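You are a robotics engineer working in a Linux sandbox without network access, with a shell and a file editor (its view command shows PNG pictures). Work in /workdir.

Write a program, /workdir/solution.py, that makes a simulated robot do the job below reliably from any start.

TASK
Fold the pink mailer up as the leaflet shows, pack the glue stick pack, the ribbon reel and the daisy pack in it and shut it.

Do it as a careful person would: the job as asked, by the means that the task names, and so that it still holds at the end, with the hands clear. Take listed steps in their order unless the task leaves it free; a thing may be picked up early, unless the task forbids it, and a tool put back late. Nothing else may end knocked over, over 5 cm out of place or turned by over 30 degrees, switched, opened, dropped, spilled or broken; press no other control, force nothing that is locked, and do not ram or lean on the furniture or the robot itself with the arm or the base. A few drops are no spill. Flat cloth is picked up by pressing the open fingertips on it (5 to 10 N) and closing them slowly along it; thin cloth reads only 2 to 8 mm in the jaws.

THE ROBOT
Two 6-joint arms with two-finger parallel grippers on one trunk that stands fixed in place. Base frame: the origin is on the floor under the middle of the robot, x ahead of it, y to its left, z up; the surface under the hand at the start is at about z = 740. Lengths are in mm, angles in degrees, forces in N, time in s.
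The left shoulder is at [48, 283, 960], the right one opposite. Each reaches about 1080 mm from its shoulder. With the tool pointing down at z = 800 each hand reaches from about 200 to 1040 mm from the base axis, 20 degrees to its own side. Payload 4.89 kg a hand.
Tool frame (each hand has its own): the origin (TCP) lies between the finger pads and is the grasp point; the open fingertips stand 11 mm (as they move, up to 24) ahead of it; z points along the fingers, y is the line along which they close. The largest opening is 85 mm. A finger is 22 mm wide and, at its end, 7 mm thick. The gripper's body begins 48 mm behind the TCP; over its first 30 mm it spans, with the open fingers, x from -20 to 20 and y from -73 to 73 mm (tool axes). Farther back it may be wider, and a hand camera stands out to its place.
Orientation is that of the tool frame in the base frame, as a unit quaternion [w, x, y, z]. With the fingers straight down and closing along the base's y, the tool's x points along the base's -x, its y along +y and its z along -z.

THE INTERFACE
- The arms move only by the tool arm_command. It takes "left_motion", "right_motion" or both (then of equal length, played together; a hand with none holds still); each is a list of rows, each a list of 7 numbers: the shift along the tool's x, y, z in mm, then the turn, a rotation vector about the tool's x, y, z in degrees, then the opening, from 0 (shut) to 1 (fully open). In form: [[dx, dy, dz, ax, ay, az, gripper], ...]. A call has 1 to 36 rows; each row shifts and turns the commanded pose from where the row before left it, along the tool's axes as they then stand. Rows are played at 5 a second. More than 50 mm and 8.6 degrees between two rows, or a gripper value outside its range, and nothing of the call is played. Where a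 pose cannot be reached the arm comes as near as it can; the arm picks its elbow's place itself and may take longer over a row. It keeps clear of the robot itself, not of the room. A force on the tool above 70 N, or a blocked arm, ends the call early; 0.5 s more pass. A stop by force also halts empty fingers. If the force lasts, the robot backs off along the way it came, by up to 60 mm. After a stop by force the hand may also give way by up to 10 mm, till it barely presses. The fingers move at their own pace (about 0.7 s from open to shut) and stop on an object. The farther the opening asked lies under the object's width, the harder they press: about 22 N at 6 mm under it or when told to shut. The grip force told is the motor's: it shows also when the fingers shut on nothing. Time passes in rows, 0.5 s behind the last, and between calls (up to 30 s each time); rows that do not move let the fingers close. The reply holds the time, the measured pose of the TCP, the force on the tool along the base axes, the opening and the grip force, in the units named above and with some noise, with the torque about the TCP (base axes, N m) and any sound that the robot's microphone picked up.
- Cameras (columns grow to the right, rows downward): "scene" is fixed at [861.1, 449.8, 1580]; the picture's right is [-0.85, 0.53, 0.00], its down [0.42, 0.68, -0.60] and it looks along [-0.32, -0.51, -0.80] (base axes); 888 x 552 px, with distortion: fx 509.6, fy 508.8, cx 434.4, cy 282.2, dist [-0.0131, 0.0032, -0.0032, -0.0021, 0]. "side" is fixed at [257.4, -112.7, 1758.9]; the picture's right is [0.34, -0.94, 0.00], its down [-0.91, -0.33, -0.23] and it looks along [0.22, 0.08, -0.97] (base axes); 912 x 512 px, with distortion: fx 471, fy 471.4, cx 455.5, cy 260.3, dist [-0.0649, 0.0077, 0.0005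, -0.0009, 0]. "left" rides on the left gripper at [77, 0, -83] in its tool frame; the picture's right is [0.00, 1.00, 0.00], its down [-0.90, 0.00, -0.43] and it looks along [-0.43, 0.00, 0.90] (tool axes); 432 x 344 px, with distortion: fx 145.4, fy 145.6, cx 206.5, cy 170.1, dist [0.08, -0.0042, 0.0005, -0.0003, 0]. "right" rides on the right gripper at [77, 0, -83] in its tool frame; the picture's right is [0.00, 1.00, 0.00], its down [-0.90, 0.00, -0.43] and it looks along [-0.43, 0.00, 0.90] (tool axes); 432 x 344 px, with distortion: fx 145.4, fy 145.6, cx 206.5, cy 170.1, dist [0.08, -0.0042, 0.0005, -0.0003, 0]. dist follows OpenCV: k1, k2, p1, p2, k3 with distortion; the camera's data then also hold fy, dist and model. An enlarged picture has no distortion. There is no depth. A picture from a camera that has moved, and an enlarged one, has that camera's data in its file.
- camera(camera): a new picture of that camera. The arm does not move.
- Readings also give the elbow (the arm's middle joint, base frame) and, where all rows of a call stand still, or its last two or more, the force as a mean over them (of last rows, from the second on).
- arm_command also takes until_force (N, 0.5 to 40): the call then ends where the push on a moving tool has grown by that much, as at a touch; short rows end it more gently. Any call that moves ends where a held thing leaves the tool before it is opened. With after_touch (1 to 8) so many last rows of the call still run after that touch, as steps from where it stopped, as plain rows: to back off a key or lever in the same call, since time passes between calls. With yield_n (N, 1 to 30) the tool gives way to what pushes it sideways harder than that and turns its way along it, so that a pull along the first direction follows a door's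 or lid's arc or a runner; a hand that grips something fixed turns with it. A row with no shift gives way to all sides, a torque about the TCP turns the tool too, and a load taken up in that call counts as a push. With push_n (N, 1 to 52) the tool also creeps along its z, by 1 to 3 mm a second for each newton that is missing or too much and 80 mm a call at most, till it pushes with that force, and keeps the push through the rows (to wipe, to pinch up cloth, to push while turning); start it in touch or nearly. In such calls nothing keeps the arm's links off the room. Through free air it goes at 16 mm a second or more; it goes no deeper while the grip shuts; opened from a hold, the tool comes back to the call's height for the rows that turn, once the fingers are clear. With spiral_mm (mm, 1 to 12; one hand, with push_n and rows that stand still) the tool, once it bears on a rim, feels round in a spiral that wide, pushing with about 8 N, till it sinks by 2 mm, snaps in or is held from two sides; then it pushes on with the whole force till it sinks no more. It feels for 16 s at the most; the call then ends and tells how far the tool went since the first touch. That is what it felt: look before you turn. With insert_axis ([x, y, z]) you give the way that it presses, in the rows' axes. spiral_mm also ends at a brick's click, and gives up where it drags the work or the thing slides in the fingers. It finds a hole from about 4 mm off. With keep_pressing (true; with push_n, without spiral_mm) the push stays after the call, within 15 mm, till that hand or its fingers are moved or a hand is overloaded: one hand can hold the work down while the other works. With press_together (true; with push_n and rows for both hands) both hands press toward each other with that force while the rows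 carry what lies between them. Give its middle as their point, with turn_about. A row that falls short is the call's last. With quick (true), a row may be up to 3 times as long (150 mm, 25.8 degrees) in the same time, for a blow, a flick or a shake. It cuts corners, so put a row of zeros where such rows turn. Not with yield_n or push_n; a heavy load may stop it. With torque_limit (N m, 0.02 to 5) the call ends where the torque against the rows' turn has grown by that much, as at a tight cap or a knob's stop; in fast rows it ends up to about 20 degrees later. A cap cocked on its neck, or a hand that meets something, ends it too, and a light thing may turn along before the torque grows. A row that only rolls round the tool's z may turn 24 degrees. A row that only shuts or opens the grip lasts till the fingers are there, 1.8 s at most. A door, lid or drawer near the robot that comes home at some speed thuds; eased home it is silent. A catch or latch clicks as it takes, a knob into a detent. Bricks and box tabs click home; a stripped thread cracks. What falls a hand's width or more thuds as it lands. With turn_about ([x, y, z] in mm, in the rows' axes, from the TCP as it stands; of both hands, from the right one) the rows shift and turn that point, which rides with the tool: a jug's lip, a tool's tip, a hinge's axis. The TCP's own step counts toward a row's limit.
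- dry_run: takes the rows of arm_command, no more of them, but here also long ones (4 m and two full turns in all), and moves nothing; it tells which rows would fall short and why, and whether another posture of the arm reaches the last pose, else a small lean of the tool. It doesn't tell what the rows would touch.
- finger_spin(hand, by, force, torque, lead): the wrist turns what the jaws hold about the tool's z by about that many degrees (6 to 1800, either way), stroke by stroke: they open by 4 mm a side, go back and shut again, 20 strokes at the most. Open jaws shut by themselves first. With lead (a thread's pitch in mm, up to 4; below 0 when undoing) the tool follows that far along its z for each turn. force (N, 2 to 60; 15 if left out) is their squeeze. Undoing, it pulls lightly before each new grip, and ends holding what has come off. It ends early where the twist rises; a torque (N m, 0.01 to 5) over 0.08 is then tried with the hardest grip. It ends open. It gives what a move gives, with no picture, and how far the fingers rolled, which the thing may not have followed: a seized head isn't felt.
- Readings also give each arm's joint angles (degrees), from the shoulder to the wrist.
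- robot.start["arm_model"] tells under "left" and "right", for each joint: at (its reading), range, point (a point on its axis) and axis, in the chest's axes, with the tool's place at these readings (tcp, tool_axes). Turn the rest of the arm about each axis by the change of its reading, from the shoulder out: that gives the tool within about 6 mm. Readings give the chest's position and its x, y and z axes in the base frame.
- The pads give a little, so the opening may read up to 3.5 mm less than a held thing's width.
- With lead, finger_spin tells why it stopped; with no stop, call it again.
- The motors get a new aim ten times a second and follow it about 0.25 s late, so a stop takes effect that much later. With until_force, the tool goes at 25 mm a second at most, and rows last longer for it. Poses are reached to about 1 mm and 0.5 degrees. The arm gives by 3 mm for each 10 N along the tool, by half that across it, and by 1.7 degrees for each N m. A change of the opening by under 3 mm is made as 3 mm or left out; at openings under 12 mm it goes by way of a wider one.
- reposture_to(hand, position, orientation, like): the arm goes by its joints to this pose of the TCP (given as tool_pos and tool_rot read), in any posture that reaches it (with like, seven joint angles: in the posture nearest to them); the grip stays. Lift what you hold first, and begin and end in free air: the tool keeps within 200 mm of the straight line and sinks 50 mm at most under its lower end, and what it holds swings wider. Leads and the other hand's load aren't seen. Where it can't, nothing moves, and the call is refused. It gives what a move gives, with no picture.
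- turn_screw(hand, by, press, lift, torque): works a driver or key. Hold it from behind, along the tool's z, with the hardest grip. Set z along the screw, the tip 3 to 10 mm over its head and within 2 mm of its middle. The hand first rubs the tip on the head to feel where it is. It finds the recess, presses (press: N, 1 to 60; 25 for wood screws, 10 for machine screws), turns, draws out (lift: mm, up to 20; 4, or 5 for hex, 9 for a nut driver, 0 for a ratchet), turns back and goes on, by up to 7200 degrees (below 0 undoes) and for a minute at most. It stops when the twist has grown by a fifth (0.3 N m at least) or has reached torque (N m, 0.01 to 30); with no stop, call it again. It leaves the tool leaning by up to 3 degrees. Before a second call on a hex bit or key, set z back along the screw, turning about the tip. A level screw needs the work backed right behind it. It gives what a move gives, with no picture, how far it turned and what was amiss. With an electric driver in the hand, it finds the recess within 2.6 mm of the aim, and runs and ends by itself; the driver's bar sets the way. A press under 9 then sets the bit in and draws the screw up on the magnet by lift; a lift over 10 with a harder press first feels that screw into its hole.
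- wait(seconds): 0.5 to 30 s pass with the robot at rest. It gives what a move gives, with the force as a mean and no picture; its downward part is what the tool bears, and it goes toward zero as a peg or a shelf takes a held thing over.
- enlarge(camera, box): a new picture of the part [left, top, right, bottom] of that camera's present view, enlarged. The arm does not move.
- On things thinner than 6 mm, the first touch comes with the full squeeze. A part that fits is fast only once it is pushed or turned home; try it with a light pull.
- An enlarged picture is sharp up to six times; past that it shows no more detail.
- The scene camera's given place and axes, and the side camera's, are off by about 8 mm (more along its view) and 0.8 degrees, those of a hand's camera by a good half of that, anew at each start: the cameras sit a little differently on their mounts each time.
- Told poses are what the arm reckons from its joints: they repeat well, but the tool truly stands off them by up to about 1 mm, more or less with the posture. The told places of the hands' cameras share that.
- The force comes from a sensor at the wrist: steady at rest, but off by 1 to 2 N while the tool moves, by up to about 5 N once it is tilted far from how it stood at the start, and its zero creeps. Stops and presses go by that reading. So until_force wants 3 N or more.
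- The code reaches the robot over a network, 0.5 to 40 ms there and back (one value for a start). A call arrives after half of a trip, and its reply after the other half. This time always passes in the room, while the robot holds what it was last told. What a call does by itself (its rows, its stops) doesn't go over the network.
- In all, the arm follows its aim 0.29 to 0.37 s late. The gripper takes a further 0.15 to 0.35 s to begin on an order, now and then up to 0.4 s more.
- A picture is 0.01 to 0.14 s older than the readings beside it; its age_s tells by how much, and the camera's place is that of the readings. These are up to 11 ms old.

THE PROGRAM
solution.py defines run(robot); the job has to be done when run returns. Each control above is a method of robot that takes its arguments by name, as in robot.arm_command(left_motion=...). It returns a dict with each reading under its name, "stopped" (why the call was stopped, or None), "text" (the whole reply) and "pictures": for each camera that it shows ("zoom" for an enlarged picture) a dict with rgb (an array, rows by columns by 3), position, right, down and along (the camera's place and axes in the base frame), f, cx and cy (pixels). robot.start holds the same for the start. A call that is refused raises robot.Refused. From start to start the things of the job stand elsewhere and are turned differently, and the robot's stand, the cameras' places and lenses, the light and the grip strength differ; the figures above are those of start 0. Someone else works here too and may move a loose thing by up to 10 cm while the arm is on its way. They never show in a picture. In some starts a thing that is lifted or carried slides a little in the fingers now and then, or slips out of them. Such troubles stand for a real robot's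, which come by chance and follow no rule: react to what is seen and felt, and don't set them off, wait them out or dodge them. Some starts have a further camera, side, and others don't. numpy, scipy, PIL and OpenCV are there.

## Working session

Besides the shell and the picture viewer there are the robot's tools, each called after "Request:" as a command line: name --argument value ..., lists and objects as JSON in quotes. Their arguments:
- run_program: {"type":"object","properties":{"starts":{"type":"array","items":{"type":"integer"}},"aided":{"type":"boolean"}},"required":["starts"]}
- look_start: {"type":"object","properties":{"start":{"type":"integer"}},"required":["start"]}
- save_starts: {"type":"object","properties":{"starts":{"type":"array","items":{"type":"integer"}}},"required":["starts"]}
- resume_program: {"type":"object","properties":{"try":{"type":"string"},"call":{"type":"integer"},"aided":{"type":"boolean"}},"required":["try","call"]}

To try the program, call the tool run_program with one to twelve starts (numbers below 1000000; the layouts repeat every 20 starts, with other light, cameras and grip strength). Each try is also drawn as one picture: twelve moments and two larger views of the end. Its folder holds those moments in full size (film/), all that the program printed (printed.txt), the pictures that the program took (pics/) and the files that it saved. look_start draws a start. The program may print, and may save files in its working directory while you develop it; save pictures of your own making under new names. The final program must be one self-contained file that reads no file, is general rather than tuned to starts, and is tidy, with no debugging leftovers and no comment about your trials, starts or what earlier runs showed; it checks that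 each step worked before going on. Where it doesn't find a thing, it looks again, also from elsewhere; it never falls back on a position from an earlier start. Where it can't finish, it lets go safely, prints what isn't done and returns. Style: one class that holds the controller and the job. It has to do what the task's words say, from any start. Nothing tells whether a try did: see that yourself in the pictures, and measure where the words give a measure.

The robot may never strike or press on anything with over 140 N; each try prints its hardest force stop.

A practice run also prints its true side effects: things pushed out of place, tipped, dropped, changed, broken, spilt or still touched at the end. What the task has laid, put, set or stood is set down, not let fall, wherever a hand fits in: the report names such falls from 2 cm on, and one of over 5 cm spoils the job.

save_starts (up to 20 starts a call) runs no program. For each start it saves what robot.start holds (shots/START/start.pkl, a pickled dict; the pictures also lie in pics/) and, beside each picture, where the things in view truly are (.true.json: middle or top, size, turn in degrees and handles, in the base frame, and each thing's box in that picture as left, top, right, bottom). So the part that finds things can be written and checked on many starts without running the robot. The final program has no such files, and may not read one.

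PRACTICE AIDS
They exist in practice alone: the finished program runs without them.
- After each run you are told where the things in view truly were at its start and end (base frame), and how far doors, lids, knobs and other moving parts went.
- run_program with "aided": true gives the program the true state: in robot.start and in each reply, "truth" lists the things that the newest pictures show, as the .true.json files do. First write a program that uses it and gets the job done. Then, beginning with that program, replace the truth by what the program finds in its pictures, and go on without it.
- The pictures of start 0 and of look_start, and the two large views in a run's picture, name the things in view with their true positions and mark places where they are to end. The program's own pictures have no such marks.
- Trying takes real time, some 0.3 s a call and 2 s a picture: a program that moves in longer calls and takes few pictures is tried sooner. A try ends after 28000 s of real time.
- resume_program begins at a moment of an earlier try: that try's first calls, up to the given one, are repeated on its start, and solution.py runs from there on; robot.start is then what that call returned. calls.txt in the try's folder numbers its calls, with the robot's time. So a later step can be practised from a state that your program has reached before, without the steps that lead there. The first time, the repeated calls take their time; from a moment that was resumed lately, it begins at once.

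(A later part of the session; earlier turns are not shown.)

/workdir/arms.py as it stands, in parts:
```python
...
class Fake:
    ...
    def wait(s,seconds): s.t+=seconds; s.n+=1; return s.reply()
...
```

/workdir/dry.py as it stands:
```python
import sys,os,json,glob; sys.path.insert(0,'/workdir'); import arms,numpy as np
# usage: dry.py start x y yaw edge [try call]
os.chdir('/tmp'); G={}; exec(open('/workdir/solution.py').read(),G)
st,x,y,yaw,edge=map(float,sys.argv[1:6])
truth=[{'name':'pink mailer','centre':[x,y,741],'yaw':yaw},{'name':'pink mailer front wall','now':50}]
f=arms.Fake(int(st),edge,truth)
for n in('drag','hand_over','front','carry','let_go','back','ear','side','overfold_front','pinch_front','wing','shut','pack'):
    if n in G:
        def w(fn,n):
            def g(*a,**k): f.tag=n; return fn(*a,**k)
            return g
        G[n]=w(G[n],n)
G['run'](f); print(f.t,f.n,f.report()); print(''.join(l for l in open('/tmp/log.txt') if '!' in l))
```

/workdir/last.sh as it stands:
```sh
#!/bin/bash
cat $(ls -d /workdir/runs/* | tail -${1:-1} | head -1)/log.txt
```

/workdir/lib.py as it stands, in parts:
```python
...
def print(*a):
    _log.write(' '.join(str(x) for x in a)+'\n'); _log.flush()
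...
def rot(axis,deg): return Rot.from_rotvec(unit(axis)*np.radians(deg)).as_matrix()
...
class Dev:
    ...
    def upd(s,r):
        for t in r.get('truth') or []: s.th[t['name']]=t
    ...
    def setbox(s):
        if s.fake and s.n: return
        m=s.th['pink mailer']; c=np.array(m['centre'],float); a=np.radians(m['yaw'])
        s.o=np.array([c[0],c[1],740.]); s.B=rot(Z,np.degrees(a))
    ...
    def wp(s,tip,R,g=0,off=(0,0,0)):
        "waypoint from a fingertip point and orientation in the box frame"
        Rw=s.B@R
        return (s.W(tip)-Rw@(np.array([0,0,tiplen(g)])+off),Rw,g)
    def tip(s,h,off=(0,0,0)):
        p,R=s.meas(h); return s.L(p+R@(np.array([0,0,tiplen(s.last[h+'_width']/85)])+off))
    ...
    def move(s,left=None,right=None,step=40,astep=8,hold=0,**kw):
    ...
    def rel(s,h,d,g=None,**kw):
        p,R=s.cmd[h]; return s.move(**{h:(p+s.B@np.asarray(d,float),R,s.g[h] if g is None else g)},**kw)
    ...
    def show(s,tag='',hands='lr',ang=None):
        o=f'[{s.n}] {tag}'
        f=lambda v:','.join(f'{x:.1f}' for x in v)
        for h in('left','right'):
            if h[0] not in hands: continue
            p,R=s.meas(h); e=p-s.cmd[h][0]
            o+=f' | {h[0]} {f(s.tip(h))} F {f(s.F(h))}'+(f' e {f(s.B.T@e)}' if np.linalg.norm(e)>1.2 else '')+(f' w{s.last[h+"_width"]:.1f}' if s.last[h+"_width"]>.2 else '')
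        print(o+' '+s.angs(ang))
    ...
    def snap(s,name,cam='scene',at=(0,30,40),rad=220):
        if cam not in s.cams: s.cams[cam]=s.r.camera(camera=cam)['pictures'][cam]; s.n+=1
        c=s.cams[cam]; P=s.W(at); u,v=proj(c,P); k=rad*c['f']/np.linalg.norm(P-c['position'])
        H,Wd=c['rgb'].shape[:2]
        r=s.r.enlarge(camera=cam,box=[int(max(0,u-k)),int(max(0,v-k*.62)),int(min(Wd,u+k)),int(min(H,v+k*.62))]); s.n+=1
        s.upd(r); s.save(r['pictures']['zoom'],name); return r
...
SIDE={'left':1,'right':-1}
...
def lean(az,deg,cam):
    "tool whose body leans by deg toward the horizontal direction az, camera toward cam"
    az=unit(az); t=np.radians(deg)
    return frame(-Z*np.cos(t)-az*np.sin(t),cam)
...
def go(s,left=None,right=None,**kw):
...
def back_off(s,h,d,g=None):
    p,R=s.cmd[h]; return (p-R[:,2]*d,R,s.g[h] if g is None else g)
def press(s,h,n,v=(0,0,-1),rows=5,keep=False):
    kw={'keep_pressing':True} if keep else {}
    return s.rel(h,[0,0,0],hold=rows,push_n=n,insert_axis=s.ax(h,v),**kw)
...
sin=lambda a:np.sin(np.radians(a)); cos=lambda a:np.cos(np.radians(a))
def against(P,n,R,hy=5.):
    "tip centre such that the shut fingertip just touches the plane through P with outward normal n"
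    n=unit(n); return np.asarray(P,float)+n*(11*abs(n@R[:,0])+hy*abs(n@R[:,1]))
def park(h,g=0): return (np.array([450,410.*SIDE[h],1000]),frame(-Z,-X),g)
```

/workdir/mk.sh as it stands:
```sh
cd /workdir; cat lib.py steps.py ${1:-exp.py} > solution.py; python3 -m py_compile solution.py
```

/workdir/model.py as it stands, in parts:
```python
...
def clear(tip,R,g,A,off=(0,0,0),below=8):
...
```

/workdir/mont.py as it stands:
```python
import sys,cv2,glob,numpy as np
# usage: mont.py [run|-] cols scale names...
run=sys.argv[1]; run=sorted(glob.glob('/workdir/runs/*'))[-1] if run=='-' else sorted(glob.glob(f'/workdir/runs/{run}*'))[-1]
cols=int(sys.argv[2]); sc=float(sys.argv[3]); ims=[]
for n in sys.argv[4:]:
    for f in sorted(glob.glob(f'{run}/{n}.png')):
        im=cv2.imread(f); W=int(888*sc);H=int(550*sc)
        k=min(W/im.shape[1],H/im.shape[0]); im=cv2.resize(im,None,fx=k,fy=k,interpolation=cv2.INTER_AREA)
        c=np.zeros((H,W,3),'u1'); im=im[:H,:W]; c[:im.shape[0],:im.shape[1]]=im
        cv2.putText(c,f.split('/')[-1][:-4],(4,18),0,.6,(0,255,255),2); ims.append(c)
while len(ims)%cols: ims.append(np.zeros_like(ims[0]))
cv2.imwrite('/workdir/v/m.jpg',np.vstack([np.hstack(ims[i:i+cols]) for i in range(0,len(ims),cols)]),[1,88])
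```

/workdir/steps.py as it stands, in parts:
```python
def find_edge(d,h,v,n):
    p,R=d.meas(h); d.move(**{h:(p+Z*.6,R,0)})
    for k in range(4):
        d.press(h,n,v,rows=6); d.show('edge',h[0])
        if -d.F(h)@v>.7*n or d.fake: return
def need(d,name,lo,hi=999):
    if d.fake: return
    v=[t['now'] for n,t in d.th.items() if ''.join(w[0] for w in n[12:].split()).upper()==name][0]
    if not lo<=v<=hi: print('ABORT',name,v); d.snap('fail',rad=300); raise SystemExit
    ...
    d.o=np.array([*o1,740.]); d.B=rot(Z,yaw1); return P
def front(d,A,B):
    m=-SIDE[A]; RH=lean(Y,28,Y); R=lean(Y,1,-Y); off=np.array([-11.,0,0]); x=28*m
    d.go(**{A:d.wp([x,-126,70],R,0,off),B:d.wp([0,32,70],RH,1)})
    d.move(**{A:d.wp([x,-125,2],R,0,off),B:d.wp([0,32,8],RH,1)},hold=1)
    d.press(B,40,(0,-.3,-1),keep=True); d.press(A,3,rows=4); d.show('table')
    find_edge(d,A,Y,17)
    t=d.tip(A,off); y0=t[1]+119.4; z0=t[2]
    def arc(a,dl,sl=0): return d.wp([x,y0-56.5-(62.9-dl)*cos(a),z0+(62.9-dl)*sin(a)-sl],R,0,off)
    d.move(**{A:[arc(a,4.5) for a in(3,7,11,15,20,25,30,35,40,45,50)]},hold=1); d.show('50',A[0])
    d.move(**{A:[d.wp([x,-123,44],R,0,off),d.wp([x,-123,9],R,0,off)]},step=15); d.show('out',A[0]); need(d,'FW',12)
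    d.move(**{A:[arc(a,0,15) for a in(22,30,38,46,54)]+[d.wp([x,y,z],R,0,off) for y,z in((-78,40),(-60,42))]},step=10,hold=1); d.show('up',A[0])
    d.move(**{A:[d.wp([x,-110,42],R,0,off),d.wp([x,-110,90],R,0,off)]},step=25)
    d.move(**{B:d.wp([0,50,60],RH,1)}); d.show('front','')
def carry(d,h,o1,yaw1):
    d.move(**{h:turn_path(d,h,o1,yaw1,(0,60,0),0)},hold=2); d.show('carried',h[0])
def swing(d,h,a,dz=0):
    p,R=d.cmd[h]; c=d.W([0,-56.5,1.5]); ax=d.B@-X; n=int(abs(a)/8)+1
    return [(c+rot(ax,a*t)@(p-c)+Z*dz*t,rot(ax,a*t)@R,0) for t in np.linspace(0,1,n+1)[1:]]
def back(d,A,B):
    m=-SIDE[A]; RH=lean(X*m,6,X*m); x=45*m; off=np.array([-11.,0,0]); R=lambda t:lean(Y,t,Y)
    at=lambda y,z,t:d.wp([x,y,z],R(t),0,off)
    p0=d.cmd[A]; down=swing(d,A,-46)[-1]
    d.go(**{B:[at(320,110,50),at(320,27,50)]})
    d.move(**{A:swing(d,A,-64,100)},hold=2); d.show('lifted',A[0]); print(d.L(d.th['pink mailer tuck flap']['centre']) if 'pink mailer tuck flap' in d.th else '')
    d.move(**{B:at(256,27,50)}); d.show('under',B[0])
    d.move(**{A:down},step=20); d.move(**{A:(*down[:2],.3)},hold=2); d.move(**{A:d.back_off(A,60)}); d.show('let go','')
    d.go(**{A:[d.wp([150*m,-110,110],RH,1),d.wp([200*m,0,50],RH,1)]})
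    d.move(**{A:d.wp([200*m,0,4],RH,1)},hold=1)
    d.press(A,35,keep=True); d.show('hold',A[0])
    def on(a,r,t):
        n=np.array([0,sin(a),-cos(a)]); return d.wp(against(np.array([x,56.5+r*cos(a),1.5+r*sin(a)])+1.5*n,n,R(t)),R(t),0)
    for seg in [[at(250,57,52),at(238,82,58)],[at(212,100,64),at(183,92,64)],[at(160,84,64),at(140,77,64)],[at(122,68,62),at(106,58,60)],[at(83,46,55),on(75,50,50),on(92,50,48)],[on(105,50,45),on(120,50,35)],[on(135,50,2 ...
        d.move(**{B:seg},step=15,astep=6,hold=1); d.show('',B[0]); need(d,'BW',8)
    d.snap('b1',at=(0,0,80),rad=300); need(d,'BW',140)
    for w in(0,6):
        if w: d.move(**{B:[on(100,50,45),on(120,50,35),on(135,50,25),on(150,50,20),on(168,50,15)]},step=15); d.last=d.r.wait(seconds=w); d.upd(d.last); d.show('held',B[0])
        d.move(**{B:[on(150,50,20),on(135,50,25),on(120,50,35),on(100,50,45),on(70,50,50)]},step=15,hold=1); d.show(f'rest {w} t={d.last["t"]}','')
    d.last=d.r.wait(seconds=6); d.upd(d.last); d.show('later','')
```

Request:
resume_program --try "022_start14" --call 16 --aided true

```text
start 14: the program ran to its end; ended at 104 s after 24 calls; force stops 0; side effects: kit box right inner is still touched; picture: runs/027_start14/film.png
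truly, at the start (base frame, mm): pink mailer middle [551.0, -69.0, 741.0], turned -92.0 degrees; glue stick pack middle [592.0, 287.0, 748.0], turned 16.0 degrees; pink mailer inside top [555.0, -69.0, 743.0], turned -92.0 degrees; ribbon reel middle [499.0, -401.0, 749.0], turned 79.0 degrees; daisy pack middle [617.0, -387.0, 749.0], turned 105.0 degrees; pink mailer left back ear middle [643.0, 48.0, 741.0], turned to 0.0 degrees (shut 90.0, open 0.0); pink mailer left outer wall middle [557.0, 61.0, 741.0], turned to -0.0 degrees (shut 90.0, open 0.0); pink mailer left wall top middle [558.0, 96.0, 741.0], turned to 0.0 degrees (shut 90.0, open 0.0); pink mailer left lid wing middle [731.0, 34.0, 741.0], turned to 0.0 degrees (shut 90.0, open 0.0); pink mailer left inner wall middle [560.0, 130.0, 741.0], turned to 0.0 degrees (shut 90.0, open 0.0); pink mailer back wall middle [640.0, -72.0, 741.0], turned to -0.0 degrees (shut 90.0, open 0.0); pink mailer right inner wall middle [543.0, -268.0, 741.0], turned to 0.0 degrees (shut 90.0, open 0.0); pink mailer lid middle [726.0, -76.0, 741.0], turned to -0.0 degrees (shut 90.0, open 0.0); pink mailer right wall top middle [545.0, -234.0, 741.0], turned to 0.0 degrees (shut 90.0, open 0.0); pink mailer left front ear middle [470.0, 55.0, 741.0], turned to -0.0 degrees (shut 90.0, open 0.0); pink mailer right outer wall middle [546.0, -199.0, 741.0], turned to -0.0 degrees (shut 90.0, open 0.0)
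truly, at the end (base frame, mm): pink mailer middle [593.0, -112.0, 742.0], turned 3.0 degrees; glue stick pack middle [592.0, 287.0, 748.0], turned 16.0 degrees; pink mailer inside top [593.0, -108.0, 743.0], turned 3.0 degrees; ribbon reel middle [499.0, -401.0, 749.0], turned 79.0 degrees; daisy pack middle [617.0, -387.0, 749.0], turned 105.0 degrees; pink mailer right inner wall middle [792.0, -100.0, 741.0], turned to 0.5 degrees (shut 90.0, open 0.0); pink mailer right wall top middle [758.0, -102.0, 741.0], turned to -0.5 degrees (shut 90.0, open 0.0); pink mailer right outer wall middle [723.0, -104.0, 742.0], turned to -0.0 degrees (shut 90.0, open 0.0); pink mailer back wall middle [590.0, -56.0, 773.0], turned to 91.5 degrees (shut 90.0, open 0.0); pink mailer right back ear middle [708.0, -42.0, 772.0], turned to -17.1 degrees (shut 90.0, open 0.0); pink mailer lid middle [591.0, -78.0, 855.0], turned to 21.2 degrees (shut 90.0, open 0.0); pink mailer right front ear middle [718.0, -184.0, 761.0], turned to 1.1 degrees (shut 90.0, open 0.0); pink mailer right lid wing middle [702.0, -72.0, 856.0], turned to 0.1 degrees (shut 90.0, open 0.0); pink mailer tuck flap middle [593.0, -97.0, 934.0], turned to -27.1 degrees (shut 90.0, open 0.0); pink mailer left back ear middle [471.0, -56.0, 772.0], turned to -17.1 degrees (shut 90.0, open 0.0); pink mailer left lid wing middle [481.0, -85.0, 855.0], turned to 0.2 degrees (shut 90.0, open 0.0)
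truly, parts that move: pink mailer left back ear turns from 90 (shut) to 0 (open) degrees: 0 at the start, -40 to 0.1 on the way, -17.1 at the end; pink mailer left outer wall turns from 90 (shut) to 0 (open) degrees: -0 at the start, -0 to 0.3 on the way, 0.3 at the end; pink mailer left wall top turns from 90 (shut) to 0 (open) degrees: 0 at the start, 0 to 0 on the way, -0 at the end; pink mailer left lid wing turns from 90 (shut) to 0 (open) degrees: 0 at the start, 0 to 0.2 on the way, 0.2 at the end; pink mailer left inner wall turns from 90 (shut) to 0 (open) degrees: 0 at the start, 0 to 0 on the way, 0 at the end; pink mailer back wall turns from 90 (shut) to 0 (open) degrees: -0 at the start, -0.3 to 151.4 on the way, 91.5 at the end; pink mailer right inner wall turns from 90 (shut) to 0 (open) degrees: 0 at the start, 0 to 1.2 on the way, 0.5 at the end; pink mailer lid turns from 90 (shut) to 0 (open) degrees: -0 at the start, -0 to 51.6 on the way, 21.2 at the end
```

```bash
cd /workdir && ./last.sh
```

```text
[2] lifted | r 27.9,-86.0,116.0 F -1.3,-2.0,-0.3 w2.8 box -1,0,102,0d,1 FW=28
[ -2. 257. 108.]
[3] under | l 43.5,263.0,18.9 F 1.7,0.9,-1.4 e -1.4,-0.2,0.4 box -1,0,102,0d,1 FW=28
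[6] let go box 0,-2,8,0d,7 BW=1 FW=51 L=1
   ! roll right -173
   resync right [ 0.7 -1.5  0.7]
[9] hold | r 201.0,-0.5,2.6 F -9.2,-2.2,25.8 e -1.8,-0.5,8.4 w86.0 box 0,-6,2,0d,0 BW=7 FW=51 L=6 TF=1
[10]  | l 43.9,244.0,72.7 F 1.5,1.6,-2.8 box 0,-6,4,0d,0 BW=14 FW=51 L=12 RIW=1 ROW=-2 RWT=1 TF=4
[11]  | l 43.3,187.2,81.4 F 0.5,1.9,-2.2 e -1.6,-0.6,-0.6 box 2,-12,7,1d,2 BW=26 FW=51 L=12 RBE=1 RIW=1 RWT=1 TF=1
[12]  | l 44.2,145.3,66.6 F -0.6,5.4,-1.5 box 2,-12,9,1d,3 BW=33 FW=51 L=8 RBE=1 RIW=1 ROW=1 RWT=1 TF=-1
[13]  | l 44.6,114.2,50.4 F -1.0,10.1,3.1 e -0.6,2.7,1.9 box 4,-21,6,3d,3 BW=21 FW=51 L=52 RBE=1 RFE=1 ROW=3 TF=-60
[14]  | l 45.3,64.0,52.9 F 3.5,5.3,1.7 e 0.2,0.8,1.0 box 3,-22,1,3d,0 BW=72 FW=51 L=23 RBE=1 RFE=1 TF=-27
[15]  | l 44.5,36.7,48.2 F 1.2,3.1,0.3 box 3,-22,2,3d,0 BW=101 FW=40 L=23 RBE=1 RFE=1 TF=-27
[16]  | l 44.5,14.6,31.1 F 0.9,3.4,3.0 e -0.6,-0.1,1.6 box 3,-22,1,3d,0 BW=135 FW=40 LBE=-1 L=23 RBE=-1 RFE=1 TF=-27
[17]  | l 44.8,10.4,26.5 F -6.4,14.0,27.0 e -0.2,2.6,12.6 box 3,-22,1,3d,0 BW=143 FW=40 LBE=-10 L=23 RBE=-10 RFE=1 TF=-27
[20] rest 0 t=84.9 box 3,-22,2,3d,0 BW=76 FW=40 LBE=-3 L=23 RBE=-3 RFE=1 TF=-27
[21] held | l 45.0,8.0,20.9 F -1.1,7.5,18.0 e -0.2,0.2,6.9 box 3,-22,1,3d,0 BW=151 FW=40 LBE=-40 L=21 RBE=-40 RFE=1 TF=-27
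[22] rest 6 t=97.5 box 3,-22,2,3d,0 BW=92 FW=40 LBE=-17 L=21 RBE=-17 RFE=1 TF=-27
[22] later box 3,-22,2,3d,0 BW=92 FW=40 LBE=-17 L=21 RBE=-17 RFE=1 TF=-27
104.0 151.69611597061157
```

```bash
cd /workdir && ls runs/027*/ runs/027*/film; python3 mont.py - 1 1 b1
```

```text
runs/027_start14/:
b1.json
b1.png
calls.txt
film
film.png
log.txt
pics
printed.txt
solution.py

runs/027_start14/film:
00_39s.png
01_48s.png
02_54s.png
03_64s.png
04_70s.png
05_75s.png
06_80s.png
07_82s.png
08_88s.png
09_94s.png
10_104s.png
11_104s.png
```

View /workdir/v/m.jpg

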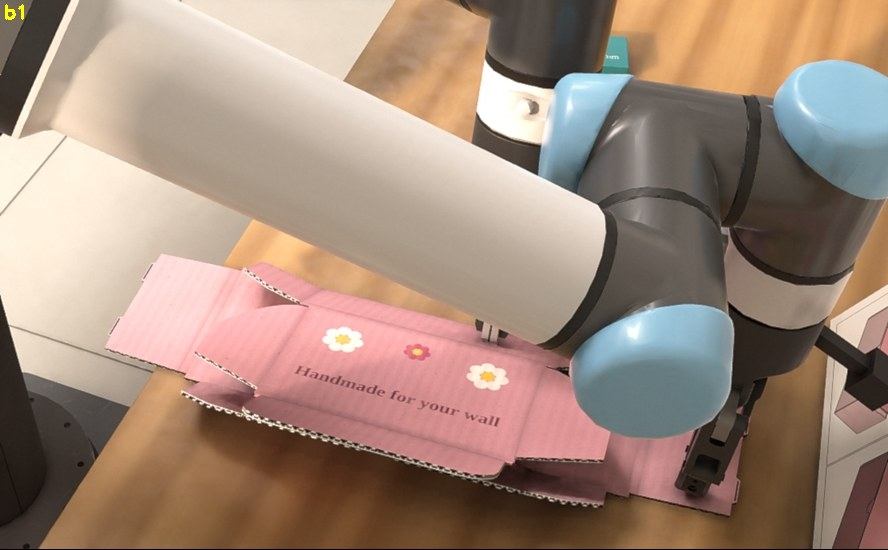

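```bash
cd /workdir && python3 - <<'EOF'
s=open('steps.py').read()
s=s[:s.index('def front')]+'''def front(d,A,B):
    m=-SIDE[A]; RH=lean(Y,28,Y); R=lean(Y,1,-Y); off=np.array([-11.,0,0]); x=28*m
    d.go(**{A:d.wp([x,-126,70],R,0,off),B:d.wp([0,32,70],RH,1)})
    d.move(**{A:d.wp([x,-125,2],R,0,off),B:d.wp([0,32,8],RH,1)},hold=1)
    d.press(B,40,(0,-.3,-1),keep=True); d.press(A,3,rows=4); d.show('table')
    find_edge(d,A,Y,17)
    t=d.tip(A,off); y0=t[1]+119.4; z0=t[2]
    def arc(a,dl,sl=0): return d.wp([x,y0-56.5-(62.9-dl)*cos(a),z0+(62.9-dl)*sin(a)-sl],R,0,off)
    d.move(**{A:[arc(a,4.5) for a in(3,7,11,15,20,25,30,35,40,45,50)]},hold=1); d.show('50',A[0])
    d.move(**{A:[d.wp([x,-123,44],R,0,off),d.wp([x,-123,9],R,0,off)]},step=15); d.show('out',A[0]); need(d,'FW',12)
    d.move(**{A:[arc(a,0,15) for a in(22,30,38,46,54)]+[d.wp([x,y,z],R,0,off) for y,z in((-78,40),(-60,42))]},step=10,hold=1); d.show('up',A[0])
    RP=lean(X*m,15,-X*m); x2=55*m
    d.go(**{A:[d.wp([x,-105,42],R,0,off),d.wp([x,-110,75],R,0,off),d.wp([x2+10*m,-85,75],RP,.8)]})
    d.move(**{A:[d.wp([x2,-85,30],RP,.8),d.wp([x2,-70,31],RP,.6),d.wp([x2,-56,32],RP,.45)]},step=15); d.show('pre',A[0])
    d.move(**{A:[d.wp([x2,-56.5+k,32],RP,g) for k,g in((3,.3),(3,.2),(1,.1),(0,0))]},hold=4); d.show('pinch',A[0])
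    d.move(**{B:d.wp([0,50,70],RH,1)}); d.go(**{B:park(B,0)})
'''+s[s.index('def carry'):s.index('def back')]+'''def back(d,A,B,waits=(0,)):
    x=0; off=np.array([-11.,0,0]); R=lambda t:lean(Y,t,Y)
    at=lambda y,z,t:d.wp([x,y,z],R(t),0,off); pol=lambda e,r,t:at(56.5+r*cos(e),r*sin(e),t)
    def on(a,r,t):
        n=np.array([0,sin(a),-cos(a)]); return d.wp(against(np.array([x,56.5+r*cos(a),1.5+r*sin(a)])+1.5*n,n,R(t)),R(t),0)
    p0=(*d.cmd[A],0); fw=lambda a,dz=0:swing(d,A,a-90,dz,p0)[-1]
    d.go(**{B:[at(320,110,50),at(320,27,50)]})
    d.move(**{A:[fw(90-58*t,85*t) for t in np.linspace(0,1,8)[1:]]},hold=2); d.show('lifted',A[0])
    d.move(**{B:at(256,27,50)}); d.show('under',B[0])
    d.move(**{A:[fw(32+58*t,85*(1-t)**2) for t in np.linspace(0,1,8)[1:]]},step=25); d.show('down',A[0])
    for seg in [[pol(17,202,55),pol(27,197,62)],[pol(36,180,64),pol(44,150,64)],[pol(52,125,62),pol(62,108,58)],[pol(72,92,54),pol(82,70,50),on(95,50,48)]]:
        d.move(**{B:seg},step=15,astep=6,hold=1); d.show('',B[0]); need(d,'BW',8)
    d.move(**{A:[fw(a) for a in(80,70,60,50,45)],B:[on(a,50,t) for a,t in((99,48),(104,47),(110,45),(120,42),(131,40))]},step=15,hold=1); d.show('over')
    for w in waits:
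        d.move(**{B:[on(110,50,45),on(120,50,42),on(131,50,40)]},step=15) if w!=waits[0] else 0
        if w: d.last=d.r.wait(seconds=w); d.upd(d.last); d.show('held',B[0])
        d.move(**{B:[on(120,50,42),on(100,50,48),on(60,55,55)]},step=15,hold=1); d.show(f'rest {w} t={d.last["t"]}','')
    d.move(**{A:[fw(a) for a in(55,65,75,83,90)],B:d.back_off(B,60)}); d.go(**{B:park(B,0)}); d.show('back','')
def ear_pose(s,b,e):
    """fingertip that holds an ear at e degrees; s the side, b +1 for the back ear"""
    u=np.array([s*cos(e),-b*sin(e),0]); n=np.array([s*sin(e),b*cos(e),0])
    if b>0:
        az=np.interp(e,[70,160],[0,65]); v=np.array([s*cos(az),-sin(az),0]); R=lean(v,np.interp(e,[70,160],[40,25]),v)
    else: R=lean(s*X,12,s*X)
    return against(np.array([95*s,56.5*b,24])+33*u+1.5*n,n,R,10),R
def ears(d,B,hold=2):
    s=-SIDE[B]
    for b in(1,-1):
        p,R=ear_pose(s,b,0); p=p+Y*b*22
        d.go(**{B:[d.wp(p-R[:,2]*130,R),d.wp(p-R[:,2]*70,R)]})
        d.move(**{B:[d.wp(p,R)]+[d.wp(*ear_pose(s,b,e)) for e in range(0,166,15)]},step=20,hold=1); d.show('ear',B[0])
        d.last=d.r.wait(seconds=hold); d.upd(d.last)
        p,R=ear_pose(s,b,75)
        d.move(**{B:[d.wp(*ear_pose(s,b,e)) for e in range(150,70,-15)]+[d.wp(p-R[:,2]*90,R)]},step=25); d.show('rest','')
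def side(d,A,B):
    s=-SIDE[B]; R=lambda t:lean(s*X,t,-Y); y=-5
    def at(x,z,t,g,f=1): return d.wp([s*x,y,z],R(t),g,np.array([0,f*s*(42.5*g+3),0]))
    pol=lambda e,r,t,g=0:at(98+r*cos(e),r*sin(e),t,g)
    d.go(**{B:[at(250,110,40,0),at(255,14,40,0)]})
    d.rel(A,Z*55,hold=1); d.move(**{B:at(208,14,40,0)}); d.show('under',B[0]); d.rel(A,-Z*55,step=25); d.show('down',A[0])
    G=.6
    for seg in[[pol(20,108,45),pol(32,106,50),pol(45,104,55)],[pol(55,102,60,G),at(135,92,60,G)],[at(115,42,60,G,-1),at(104,43,60,G,-1)],[at(104,45,40,G,-1),at(104,45,20,G,-1)],[at(103.5,42,0,G,-1),at(103.5,30,0,G,-1)]]:
        d.move(**{B:seg},step=12,astep=5,hold=1); d.show('',B[0])
    d.snap('s1',at=(90*s,0,50),rad=160)
    for g in(.45,.3,.2,0):
        d.move(**{B:at(103.5,28,0,max(g,.12),-1)[:2]+(g,)},hold=3); d.show('',B[0])
    d.move(**{B:d.back_off(B,0,.4)},hold=2); d.move(**{B:d.back_off(B,90)}); d.show('side',''); d.go(**{B:park(B,0)}); d.snap('s2',at=(60*s,0,50),rad=160)
'''
s=s.replace("def swing(d,h,a,dz=0):\n    p,R=d.cmd[h];","def swing(d,h,a,dz=0,p0=None):\n    p,R=(p0 or d.cmd[h])[:2];")
open('steps.py','w').write(s)
EOF
cat > exp.py <<'EOF'
def run(robot):
    d=Dev(robot); d.setbox()
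    front(d,'right','left'); carry(d,'right',(590,-90),0)
    back(d,'right','left',(0,3,6)); carry(d,'right',(620,0),-90)
    ears(d,'left'); side(d,'right','left')
    print(d.last['t'],time.time()-d.t0)
EOF
./mk.sh; sed -i "s/'ear',/'ears',/" dry.py;  python3 dry.py 14 551 -69 -92 410
cat > /tmp/p2.py <<'EOF'
import sys; sys.path.insert(0,'/workdir')
from model import *
exec(open('/workdir/steps.py').read())
for b in(1,-1):
  for e in range(0,166,15):
    p,R=ear_pose(1,b,e); A={'FW':90,'BW':88,'L':5,'RBE':e if b>0 else 88,'RFE':e if b<0 else 0}
    print(b,e,np.round(p),clear(p,R,0,A,below=5))
EOF
python3 /tmp/p2.py
```

```text
141.40000000000003 60 front:arms=49 kn/kn #12; ears:arms=46 kn/cam #36; side:arms=35 kn/cam #51

1 0 [128.  68.  24.] back-RBE:-4 pad-RBE:2
1 15 [130.  61.  24.] back-RBE:-1 pad-RBE:2
1 30 [131.  52.  24.] back-RBE:0 pad-RBE:2
1 45 [129.  43.  24.] back-RBE:2 pad-RBE:2
1 60 [123.  35.  24.] pad-RBE:2 back-RBE:3
1 75 [116.  28.  24.] pad-RBE:1 back-RBE:4
1 90 [108.  24.  24.] pad-RBE:1 back-RBE:5
1 105 [98. 21. 24.] pad-RBE:1
1 120 [89. 22. 24.] pad-RBE:1
1 135 [80. 25. 24.] pad-RBE:1
1 150 [72. 30. 24.] pad-RBE:1
1 165 [67. 35. 24.] pad-RBE:2
-1 0 [128. -68.  24.] back-RFE:-2 inner-RFE:1 link-RFE:2 pad-RFE:4
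-1 15 [130. -61.  24.] back-RFE:-1 inner-RFE:2 pad-RFE:3 link-RFE:4
-1 30 [131. -53.  24.] back-RFE:-0 inner-RFE:3 pad-RFE:3
-1 45 [130. -45.  24.] back-RFE:1 pad-RFE:3 inner-RFE:5
-1 60 [125. -36.  24.] pad-RFE:2 back-RFE:2
-1 75 [118. -28.  24.] pad-RFE:1 back-RFE:3
-1 90 [107. -24.  24.] pad-RFE:0 inner-RFE:2 back-RFE:3
-1 105 [100. -21.  24.] pad-RFE:1 inner-RFE:2 back-RFE:3
-1 120 [ 92. -20.  24.] pad-RFE:2 back-RFE:2 inner-RFE:3 link-RFE:5
-1 135 [ 83. -22.  24.] back-RFE:1 pad-RFE:3 knuckle-RFE:3 inner-RFE:4 link-RFE:4 knuckle-FW:5
-1 150 [ 74. -27.  24.] knuckle-FW:-0 back-RFE:-0 knuckle-RFE:1 link-FW:1 pad-RFE:3 link-RFE:3 inner-RFE:4
-1 165 [ 67. -34.  24.] link-FW:-2 back-RFE:-1 link-RFE:-0 knuckle-FW:1 inner-RFE:2 knuckle-RFE:3 pad-RFE:3
```

```bash
cd /workdir && python3 - <<'EOF'
s=open('steps.py').read()
s=s.replace("    else: R=lean(s*X,12,s*X)\n","    else: R=lean([s,np.interp(e,[70,160],[0,.8]),0],15,s*X)\n").replace("56.5*b,24])","56.5*b,27])")
open('steps.py','w').write(s)
EOF
./mk.sh; python3 /tmp/p2.py | tail -3
```

```text
-1 135 [ 83. -22.  27.] driver-RLW:1 knuckle-RLW:1 knuckle-L:1 back-RFE:2 pad-RFE:3 driver-L:4
-1 150 [ 74. -27.  27.] back-RFE:1 pad-RFE:3 driver-L:4 driver-RLW:4 knuckle-L:4 knuckle-RLW:5
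-1 165 [ 67. -35.  27.] back-RFE:0 pad-RFE:4 knuckle-FW:4
```

Request:
run_program --starts '[14]' --aided true

```text
start 14: the program ran to its end; ended at 63 s after 23 calls; force stops 0; side effects: kit box front is still touched; kit box lid is still touched; picture: runs/028_start14/film.png
truly, at the start (base frame, mm): pink mailer middle [551.0, -69.0, 741.0], turned -92.0 degrees; glue stick pack middle [592.0, 287.0, 748.0], turned 16.0 degrees; pink mailer inside top [555.0, -69.0, 743.0], turned -92.0 degrees; ribbon reel middle [499.0, -401.0, 749.0], turned 79.0 degrees; daisy pack middle [617.0, -387.0, 749.0], turned 105.0 degrees; pink mailer left back ear middle [643.0, 48.0, 741.0], turned to 0.0 degrees (shut 90.0, open 0.0); pink mailer left outer wall middle [557.0, 61.0, 741.0], turned to -0.0 degrees (shut 90.0, open 0.0); pink mailer left wall top middle [558.0, 96.0, 741.0], turned to 0.0 degrees (shut 90.0, open 0.0); pink mailer left lid wing middle [731.0, 34.0, 741.0], turned to 0.0 degrees (shut 90.0, open 0.0); pink mailer left inner wall middle [560.0, 130.0, 741.0], turned to 0.0 degrees (shut 90.0, open 0.0); pink mailer back wall middle [640.0, -72.0, 741.0], turned to -0.0 degrees (shut 90.0, open 0.0); pink mailer right inner wall middle [543.0, -268.0, 741.0], turned to 0.0 degrees (shut 90.0, open 0.0); pink mailer lid middle [726.0, -76.0, 741.0], turned to -0.0 degrees (shut 90.0, open 0.0); pink mailer right wall top middle [545.0, -234.0, 741.0], turned to 0.0 degrees (shut 90.0, open 0.0); pink mailer left front ear middle [470.0, 55.0, 741.0], turned to -0.0 degrees (shut 90.0, open 0.0); pink mailer right outer wall middle [546.0, -199.0, 741.0], turned to -0.0 degrees (shut 90.0, open 0.0)
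truly, at the end (base frame, mm): pink mailer middle [590.0, -93.0, 742.0], turned 0.0 degrees; glue stick pack middle [592.0, 287.0, 748.0], turned 16.0 degrees; pink mailer inside top [590.0, -89.0, 744.0], turned 0.0 degrees; ribbon reel middle [499.0, -401.0, 749.0], turned 79.0 degrees; daisy pack middle [617.0, -387.0, 749.0], turned 105.0 degrees; pink mailer tuck flap middle [589.0, 87.0, 872.0], turned to 1.0 degrees (shut 90.0, open 0.0); pink mailer right front ear middle [710.0, -148.0, 773.0], turned to -0.0 degrees (shut 90.0, open 0.0); pink mailer front wall middle [590.0, -149.0, 774.0], turned to 90.2 degrees (shut 90.0, open 0.0); pink mailer lid middle [589.0, 50.0, 798.0], turned to 56.8 degrees (shut 90.0, open 0.0); pink mailer right outer wall middle [720.0, -92.0, 742.0], turned to 0.2 degrees (shut 90.0, open 0.0); pink mailer right lid wing middle [699.0, 51.0, 798.0], turned to 0.3 degrees (shut 90.0, open 0.0); pink mailer right wall top middle [755.0, -92.0, 742.0], turned to -0.0 degrees (shut 90.0, open 0.0); pink mailer left lid wing middle [479.0, 50.0, 798.0], turned to 0.0 degrees (shut 90.0, open 0.0); pink mailer back wall middle [589.0, -5.0, 745.0], turned to 7.4 degrees (shut 90.0, open 0.0); pink mailer right inner wall middle [789.0, -92.0, 743.0], turned to -0.0 degrees (shut 90.0, open 0.0); pink mailer right back ear middle [709.0, -6.0, 745.0], turned to 0.2 degrees (shut 90.0, open 0.0)
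truly, parts that move: pink mailer left back ear turns from 90 (shut) to 0 (open) degrees: 0 at the start, 0 to 0 on the way, 0 at the end; pink mailer left outer wall turns from 90 (shut) to 0 (open) degrees: -0 at the start, -0 to -0 on the way, 0 at the end; pink mailer left wall top turns from 90 (shut) to 0 (open) degrees: 0 at the start, 0 to 0 on the way, -0 at the end; pink mailer left lid wing turns from 90 (shut) to 0 (open) degrees: 0 at the start, 0 to 0 on the way, 0 at the end; pink mailer left inner wall turns from 90 (shut) to 0 (open) degrees: 0 at the start, 0 to 0 on the way, 0 at the end; pink mailer back wall turns from 90 (shut) to 0 (open) degrees: -0 at the start, -0.2 to 8.5 on the way, 7.4 at the end; pink mailer right inner wall turns from 90 (shut) to 0 (open) degrees: 0 at the start, 0 to 0 on the way, -0 at the end; pink mailer lid turns from 90 (shut) to 0 (open) degrees: -0 at the start, -0 to 56.8 on the way, 56.8 at the end
```

```bash
cd /workdir && ./last.sh
```

```text
[4] table | l 0.6,31.9,6.6 F -3.7,1.0,42.1 e -0.7,1.5,9.1 w85.5 | r 27.8,-136.8,-0.3 F -0.2,-0.6,1.7 box 0,0,1,0d,0 
[6] edge | r 27.9,-130.3,-0.2 F -1.1,-11.3,5.5 e -0.2,-2.5,1.8 box 0,0,1,0d,0 
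[7] edge | r 27.9,-130.3,-0.1 F -0.8,-17.0,6.9 e -0.2,-3.7,2.2 box -0,1,1,0d,0 
[8] 50 | r 28.6,-108.4,47.8 F 1.9,-13.2,8.3 e 0.5,-3.6,3.3 box -0,1,1,0d,0 FW=49
[9] out | r 28.4,-132.3,11.1 F -0.1,-0.3,1.3 box -0,1,1,0d,0 FW=20
[10] up | r 27.7,-71.6,42.1 F -0.4,-3.7,1.3 box -0,1,1,0d,0 FW=87
[12] pre | r 55.1,-56.6,31.5 F 1.2,-2.4,-0.6 w38.5 box -0,1,1,0d,0 FW=73
[13] pinch | r 54.7,-56.3,31.8 F 0.7,-1.6,2.1 w2.8 box -0,1,1,0d,0 FW=90
[16] carried | r 55.6,-57.3,31.7 F -0.2,-0.9,3.8 w2.8 box 1,0,2,0d,0 FW=90
   resync right [ 0.7 -0.7 -1.3]
[18] lifted | r 55.8,-82.9,101.4 F -0.4,-1.4,-0.5 w2.8 box 1,-1,82,0d,3 FW=29
[19] under | l 0.0,262.6,18.4 F 1.0,0.7,-1.3 box 1,0,82,0d,3 FW=29
[20] down | r 54.3,-56.2,31.7 F 0.6,0.0,0.8 w2.8 box 0,1,2,0d,1 BW=7 FW=90 L=6 TF=1
[21]  | l 0.6,237.0,79.6 F 1.1,1.8,-2.5 box 0,-1,10,0d,9 BW=8 FW=99 L=8 TF=2
[22]  | l 0.6,170.5,96.3 F 1.0,5.0,2.1 e 0.7,1.3,1.9 box 0,-3,2,0d,1 BW=7 FW=90 L=57 TF=1
ABORT BW 7.4
```

```bash
cd /workdir && python3 - <<'EOF'
s=open('steps.py').read()
s=s[:s.index('def back')]+'''def fw_pose(d,h,a,dz=0,g=0,r=30.5):
    m=-SIDE[h]; Q=rot(X,90-a)
    return d.wp(np.array([55*m,-56.5,1.5+dz])+Q@Z*r,Q@lean(X*m,15,-X*m),g)
def release(d,h,a=50):
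    d.move(**{h:fw_pose(d,h,a,0,.3)},hold=2); d.move(**{h:fw_pose(d,h,a,0,.3,90)}); d.show('let go','')
def pinch(d,h,a=50):
    d.go(**{h:[fw_pose(d,h,a,50,.45,95),fw_pose(d,h,a,0,.45,80)]})
    d.move(**{h:fw_pose(d,h,a,0,.45)},step=20); d.move(**{h:fw_pose(d,h,a)},hold=4); d.show('pinch',h[0])
def back1(d,A,B):
    off=np.array([-11.,0,0]); R=lambda t:lean(Y,t,Y)
    at=lambda y,z,t:d.wp([0,y,z],R(t),0,off); pol=lambda e,r,t:at(56.5+r*cos(e),r*sin(e),t)
    d.go(**{B:[at(320,110,60),at(320,45,60)]})
    d.move(**{A:[fw_pose(d,A,90-58*t,90*t) for t in np.linspace(0,1,8)[1:]]},hold=2); d.show('lifted',A[0])
    d.move(**{B:at(256,45,60)})
    d.move(**{A:[fw_pose(d,A,32+8*t,90*(1-t)) for t in np.linspace(0,1,5)[1:]]},step=25); d.show('down',A[0])
    release(d,A,40); RH=lean(-Y,20,-X*-SIDE[A])
    RH=lean(-Y,20,-Y)
    d.go(**{A:[d.wp([0,-50,110],RH,1),d.wp([0,-15,50],RH,1)]}); d.move(**{A:d.wp([0,-12,8],RH,1)},step=15)
    d.press(A,30,(0,.2,-1),keep=True); d.show('hold',A[0])
    for seg in [[pol(20,203,60),pol(32,202,60)],[pol(44,202,60),pol(56,202,60),pol(68,202,58)],[pol(80,202,55),pol(92,202,55)],[pol(78,202,55),pol(64,202,58),pol(50,202,60),pol(36,202,60)]]:
        d.move(**{B:seg},step=25,astep=6,hold=1); d.show('',B[0]); need(d,'BW',8)
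    d.move(**{A:d.wp([0,-35,100],RH,1)})
def back2(d,A,B,waits=(0,),top=138):
    off=np.array([-11.,0,0]); R=lambda t:lean(Y,t,Y)
    at=lambda y,z,t:d.wp([0,y,z],R(t),0,off); pol=lambda e,r,t:at(56.5+r*cos(e),r*sin(e),t)
    def on(a,r,t):
        n=np.array([0,sin(a),-cos(a)]); return d.wp(against(np.array([0,56.5+r*cos(a),1.5+r*sin(a)])+1.5*n,n,R(t)),R(t),0)
    fw=lambda a:fw_pose(d,A,a)
    pinch(d,A); d.move(**{A:[fw(a) for a in(58,66,74,82,90)]})
    d.move(**{B:[pol(50,200,60),pol(62,195,60),pol(74,160,58),pol(84,110,54),on(95,55,48)]},step=20,hold=1); d.show('',B[0])
    d.move(**{A:[fw(a) for a in(80,70,60,50,42)],B:[on(a,52,t) for a,t in((99,48),(104,47),(112,45),(124,40),(top,35))]},step=15,hold=1); d.show('over')
    for w in waits:
        d.move(**{B:[on(110,52,45),on(124,52,40),on(top,52,35)]},step=15) if w!=waits[0] else 0
        if w: d.last=d.r.wait(seconds=w); d.upd(d.last); d.show('held',B[0])
        d.move(**{B:[on(120,52,42),on(100,52,48),on(60,55,58)]},step=15,hold=1); d.show(f'rest {w} t={d.last["t"]}','')
    d.move(**{A:[fw(a) for a in(55,65,75,83,90)],B:d.back_off(B,60)}); d.go(**{B:park(B,0)}); d.show('back','')
'''+s[s.index('def ear_pose'):]
s=s.replace("15,s*X)\n","15,s*X)\n").replace("[0,.8]),0],15","[0,.5]),0],15")
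open('steps.py','w').write(s)
EOF
cat > exp.py <<'EOF'
def run(robot):
    d=Dev(robot); d.setbox(); d.g['right']=0; d.g['left']=0
    back1(d,'right','left'); back2(d,'right','left',(0,3,6)); carry(d,'right',(620,0),-90)
    ears(d,'left'); side(d,'right','left')
    print(d.last['t'],time.time()-d.t0)
EOF
./mk.sh; sed -i "s/'back',/'back1','back2',/" dry.py;  python3 dry.py 14 590 -90 0 410; grep -n . runs/028*/calls.txt | sed -n 14,18p
```

```text
125.39999999999998 56 ears:arms=44 kn/cam #32; side:arms=35 kn/cam #47

14:14 34.1 s arm_command
15:15 40.9 s arm_command
16:16 45.2 s arm_command
17:17 50.3 s arm_command
18:18 54.2 s arm_command
```

Request:
resume_program --try "028_start14" --call 16 --aided true

```text
start 14: the program ran to its end; ended at 190 s after 57 calls; force stops 0; side effects: kit box front is still touched; picture: runs/029_start14/film.png
truly, at the start (base frame, mm): pink mailer middle [551.0, -69.0, 741.0], turned -92.0 degrees; glue stick pack middle [592.0, 287.0, 748.0], turned 16.0 degrees; pink mailer inside top [555.0, -69.0, 743.0], turned -92.0 degrees; ribbon reel middle [499.0, -401.0, 749.0], turned 79.0 degrees; daisy pack middle [617.0, -387.0, 749.0], turned 105.0 degrees; pink mailer left back ear middle [643.0, 48.0, 741.0], turned to 0.0 degrees (shut 90.0, open 0.0); pink mailer left outer wall middle [557.0, 61.0, 741.0], turned to -0.0 degrees (shut 90.0, open 0.0); pink mailer left wall top middle [558.0, 96.0, 741.0], turned to 0.0 degrees (shut 90.0, open 0.0); pink mailer left lid wing middle [731.0, 34.0, 741.0], turned to 0.0 degrees (shut 90.0, open 0.0); pink mailer left inner wall middle [560.0, 130.0, 741.0], turned to 0.0 degrees (shut 90.0, open 0.0); pink mailer back wall middle [640.0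, -72.0, 741.0], turned to -0.0 degrees (shut 90.0, open 0.0); pink mailer right inner wall middle [543.0, -268.0, 741.0], turned to 0.0 degrees (shut 90.0, open 0.0); pink mailer lid middle [726.0, -76.0, 741.0], turned to -0.0 degrees (shut 90.0, open 0.0); pink mailer right wall top middle [545.0, -234.0, 741.0], turned to 0.0 degrees (shut 90.0, open 0.0); pink mailer left front ear middle [470.0, 55.0, 741.0], turned to -0.0 degrees (shut 90.0, open 0.0); pink mailer right outer wall middle [546.0, -199.0, 741.0], turned to -0.0 degrees (shut 90.0, open 0.0)
truly, at the end (base frame, mm): pink mailer middle [622.0, 1.0, 743.0], turned -90.0 degrees; glue stick pack middle [593.0, 274.0, 748.0], turned 14.0 degrees; pink mailer inside top [626.0, 1.0, 745.0], turned -90.0 degrees; ribbon reel middle [499.0, -401.0, 749.0], turned 79.0 degrees; daisy pack middle [617.0, -387.0, 749.0], turned 105.0 degrees; pink mailer right front ear middle [565.0, -119.0, 775.0], turned to -0.0 degrees (shut 90.0, open 0.0); pink mailer front wall middle [564.0, 1.0, 776.0], turned to 87.0 degrees (shut 90.0, open 0.0); pink mailer right outer wall middle [622.0, -129.0, 743.0], turned to 0.1 degrees (shut 90.0, open 0.0); pink mailer right wall top middle [623.0, -163.0, 743.0], turned to 0.1 degrees (shut 90.0, open 0.0); pink mailer right back ear middle [691.0, -118.0, 769.0], turned to -1.3 degrees (shut 90.0, open 0.0); pink mailer back wall middle [691.0, 2.0, 771.0], turned to 68.4 degrees (shut 90.0, open 0.0); pink mailer left front ear middle [589.0, 95.0, 775.0], turned to 92.2 degrees (shut 90.0, open 0.0); pink mailer right inner wall middle [623.0, -198.0, 743.0], turned to 0.0 degrees (shut 90.0, open 0.0); pink mailer right lid wing middle [725.0, -108.0, 850.0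], turned to 0.2 degrees (shut 90.0, open 0.0); pink mailer lid middle [725.0, 2.0, 850.0], turned to 0.1 degrees (shut 90.0, open 0.0); pink mailer left back ear middle [667.0, 99.0, 779.0], turned to 83.5 degrees (shut 90.0, open 0.0)
truly, parts that move: pink mailer left back ear turns from 90 (shut) to 0 (open) degrees: 0 at the start, -1.7 to 149 on the way, 83.5 at the end; pink mailer left outer wall turns from 90 (shut) to 0 (open) degrees: -0 at the start, -1.7 to 90.6 on the way, 54.3 at the end; pink mailer left wall top turns from 90 (shut) to 0 (open) degrees: 0 at the start, 0 to 61.8 on the way, 32.2 at the end; pink mailer left lid wing turns from 90 (shut) to 0 (open) degrees: 0 at the start, 0 to 9.6 on the way, 9.6 at the end; pink mailer left inner wall turns from 90 (shut) to 0 (open) degrees: 0 at the start, 0 to 68.8 on the way, 36.6 at the end; pink mailer back wall turns from 90 (shut) to 0 (open) degrees: -0 at the start, -0.2 to 135.6 on the way, 68.4 at the end; pink mailer right inner wall turns from 90 (shut) to 0 (open) degrees: 0 at the start, 0 to 0 on the way, 0 at the end; pink mailer lid turns from 90 (shut) to 0 (open) degrees: -0 at the start, -0 to 12.5 on the way, 0.1 at the end
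```

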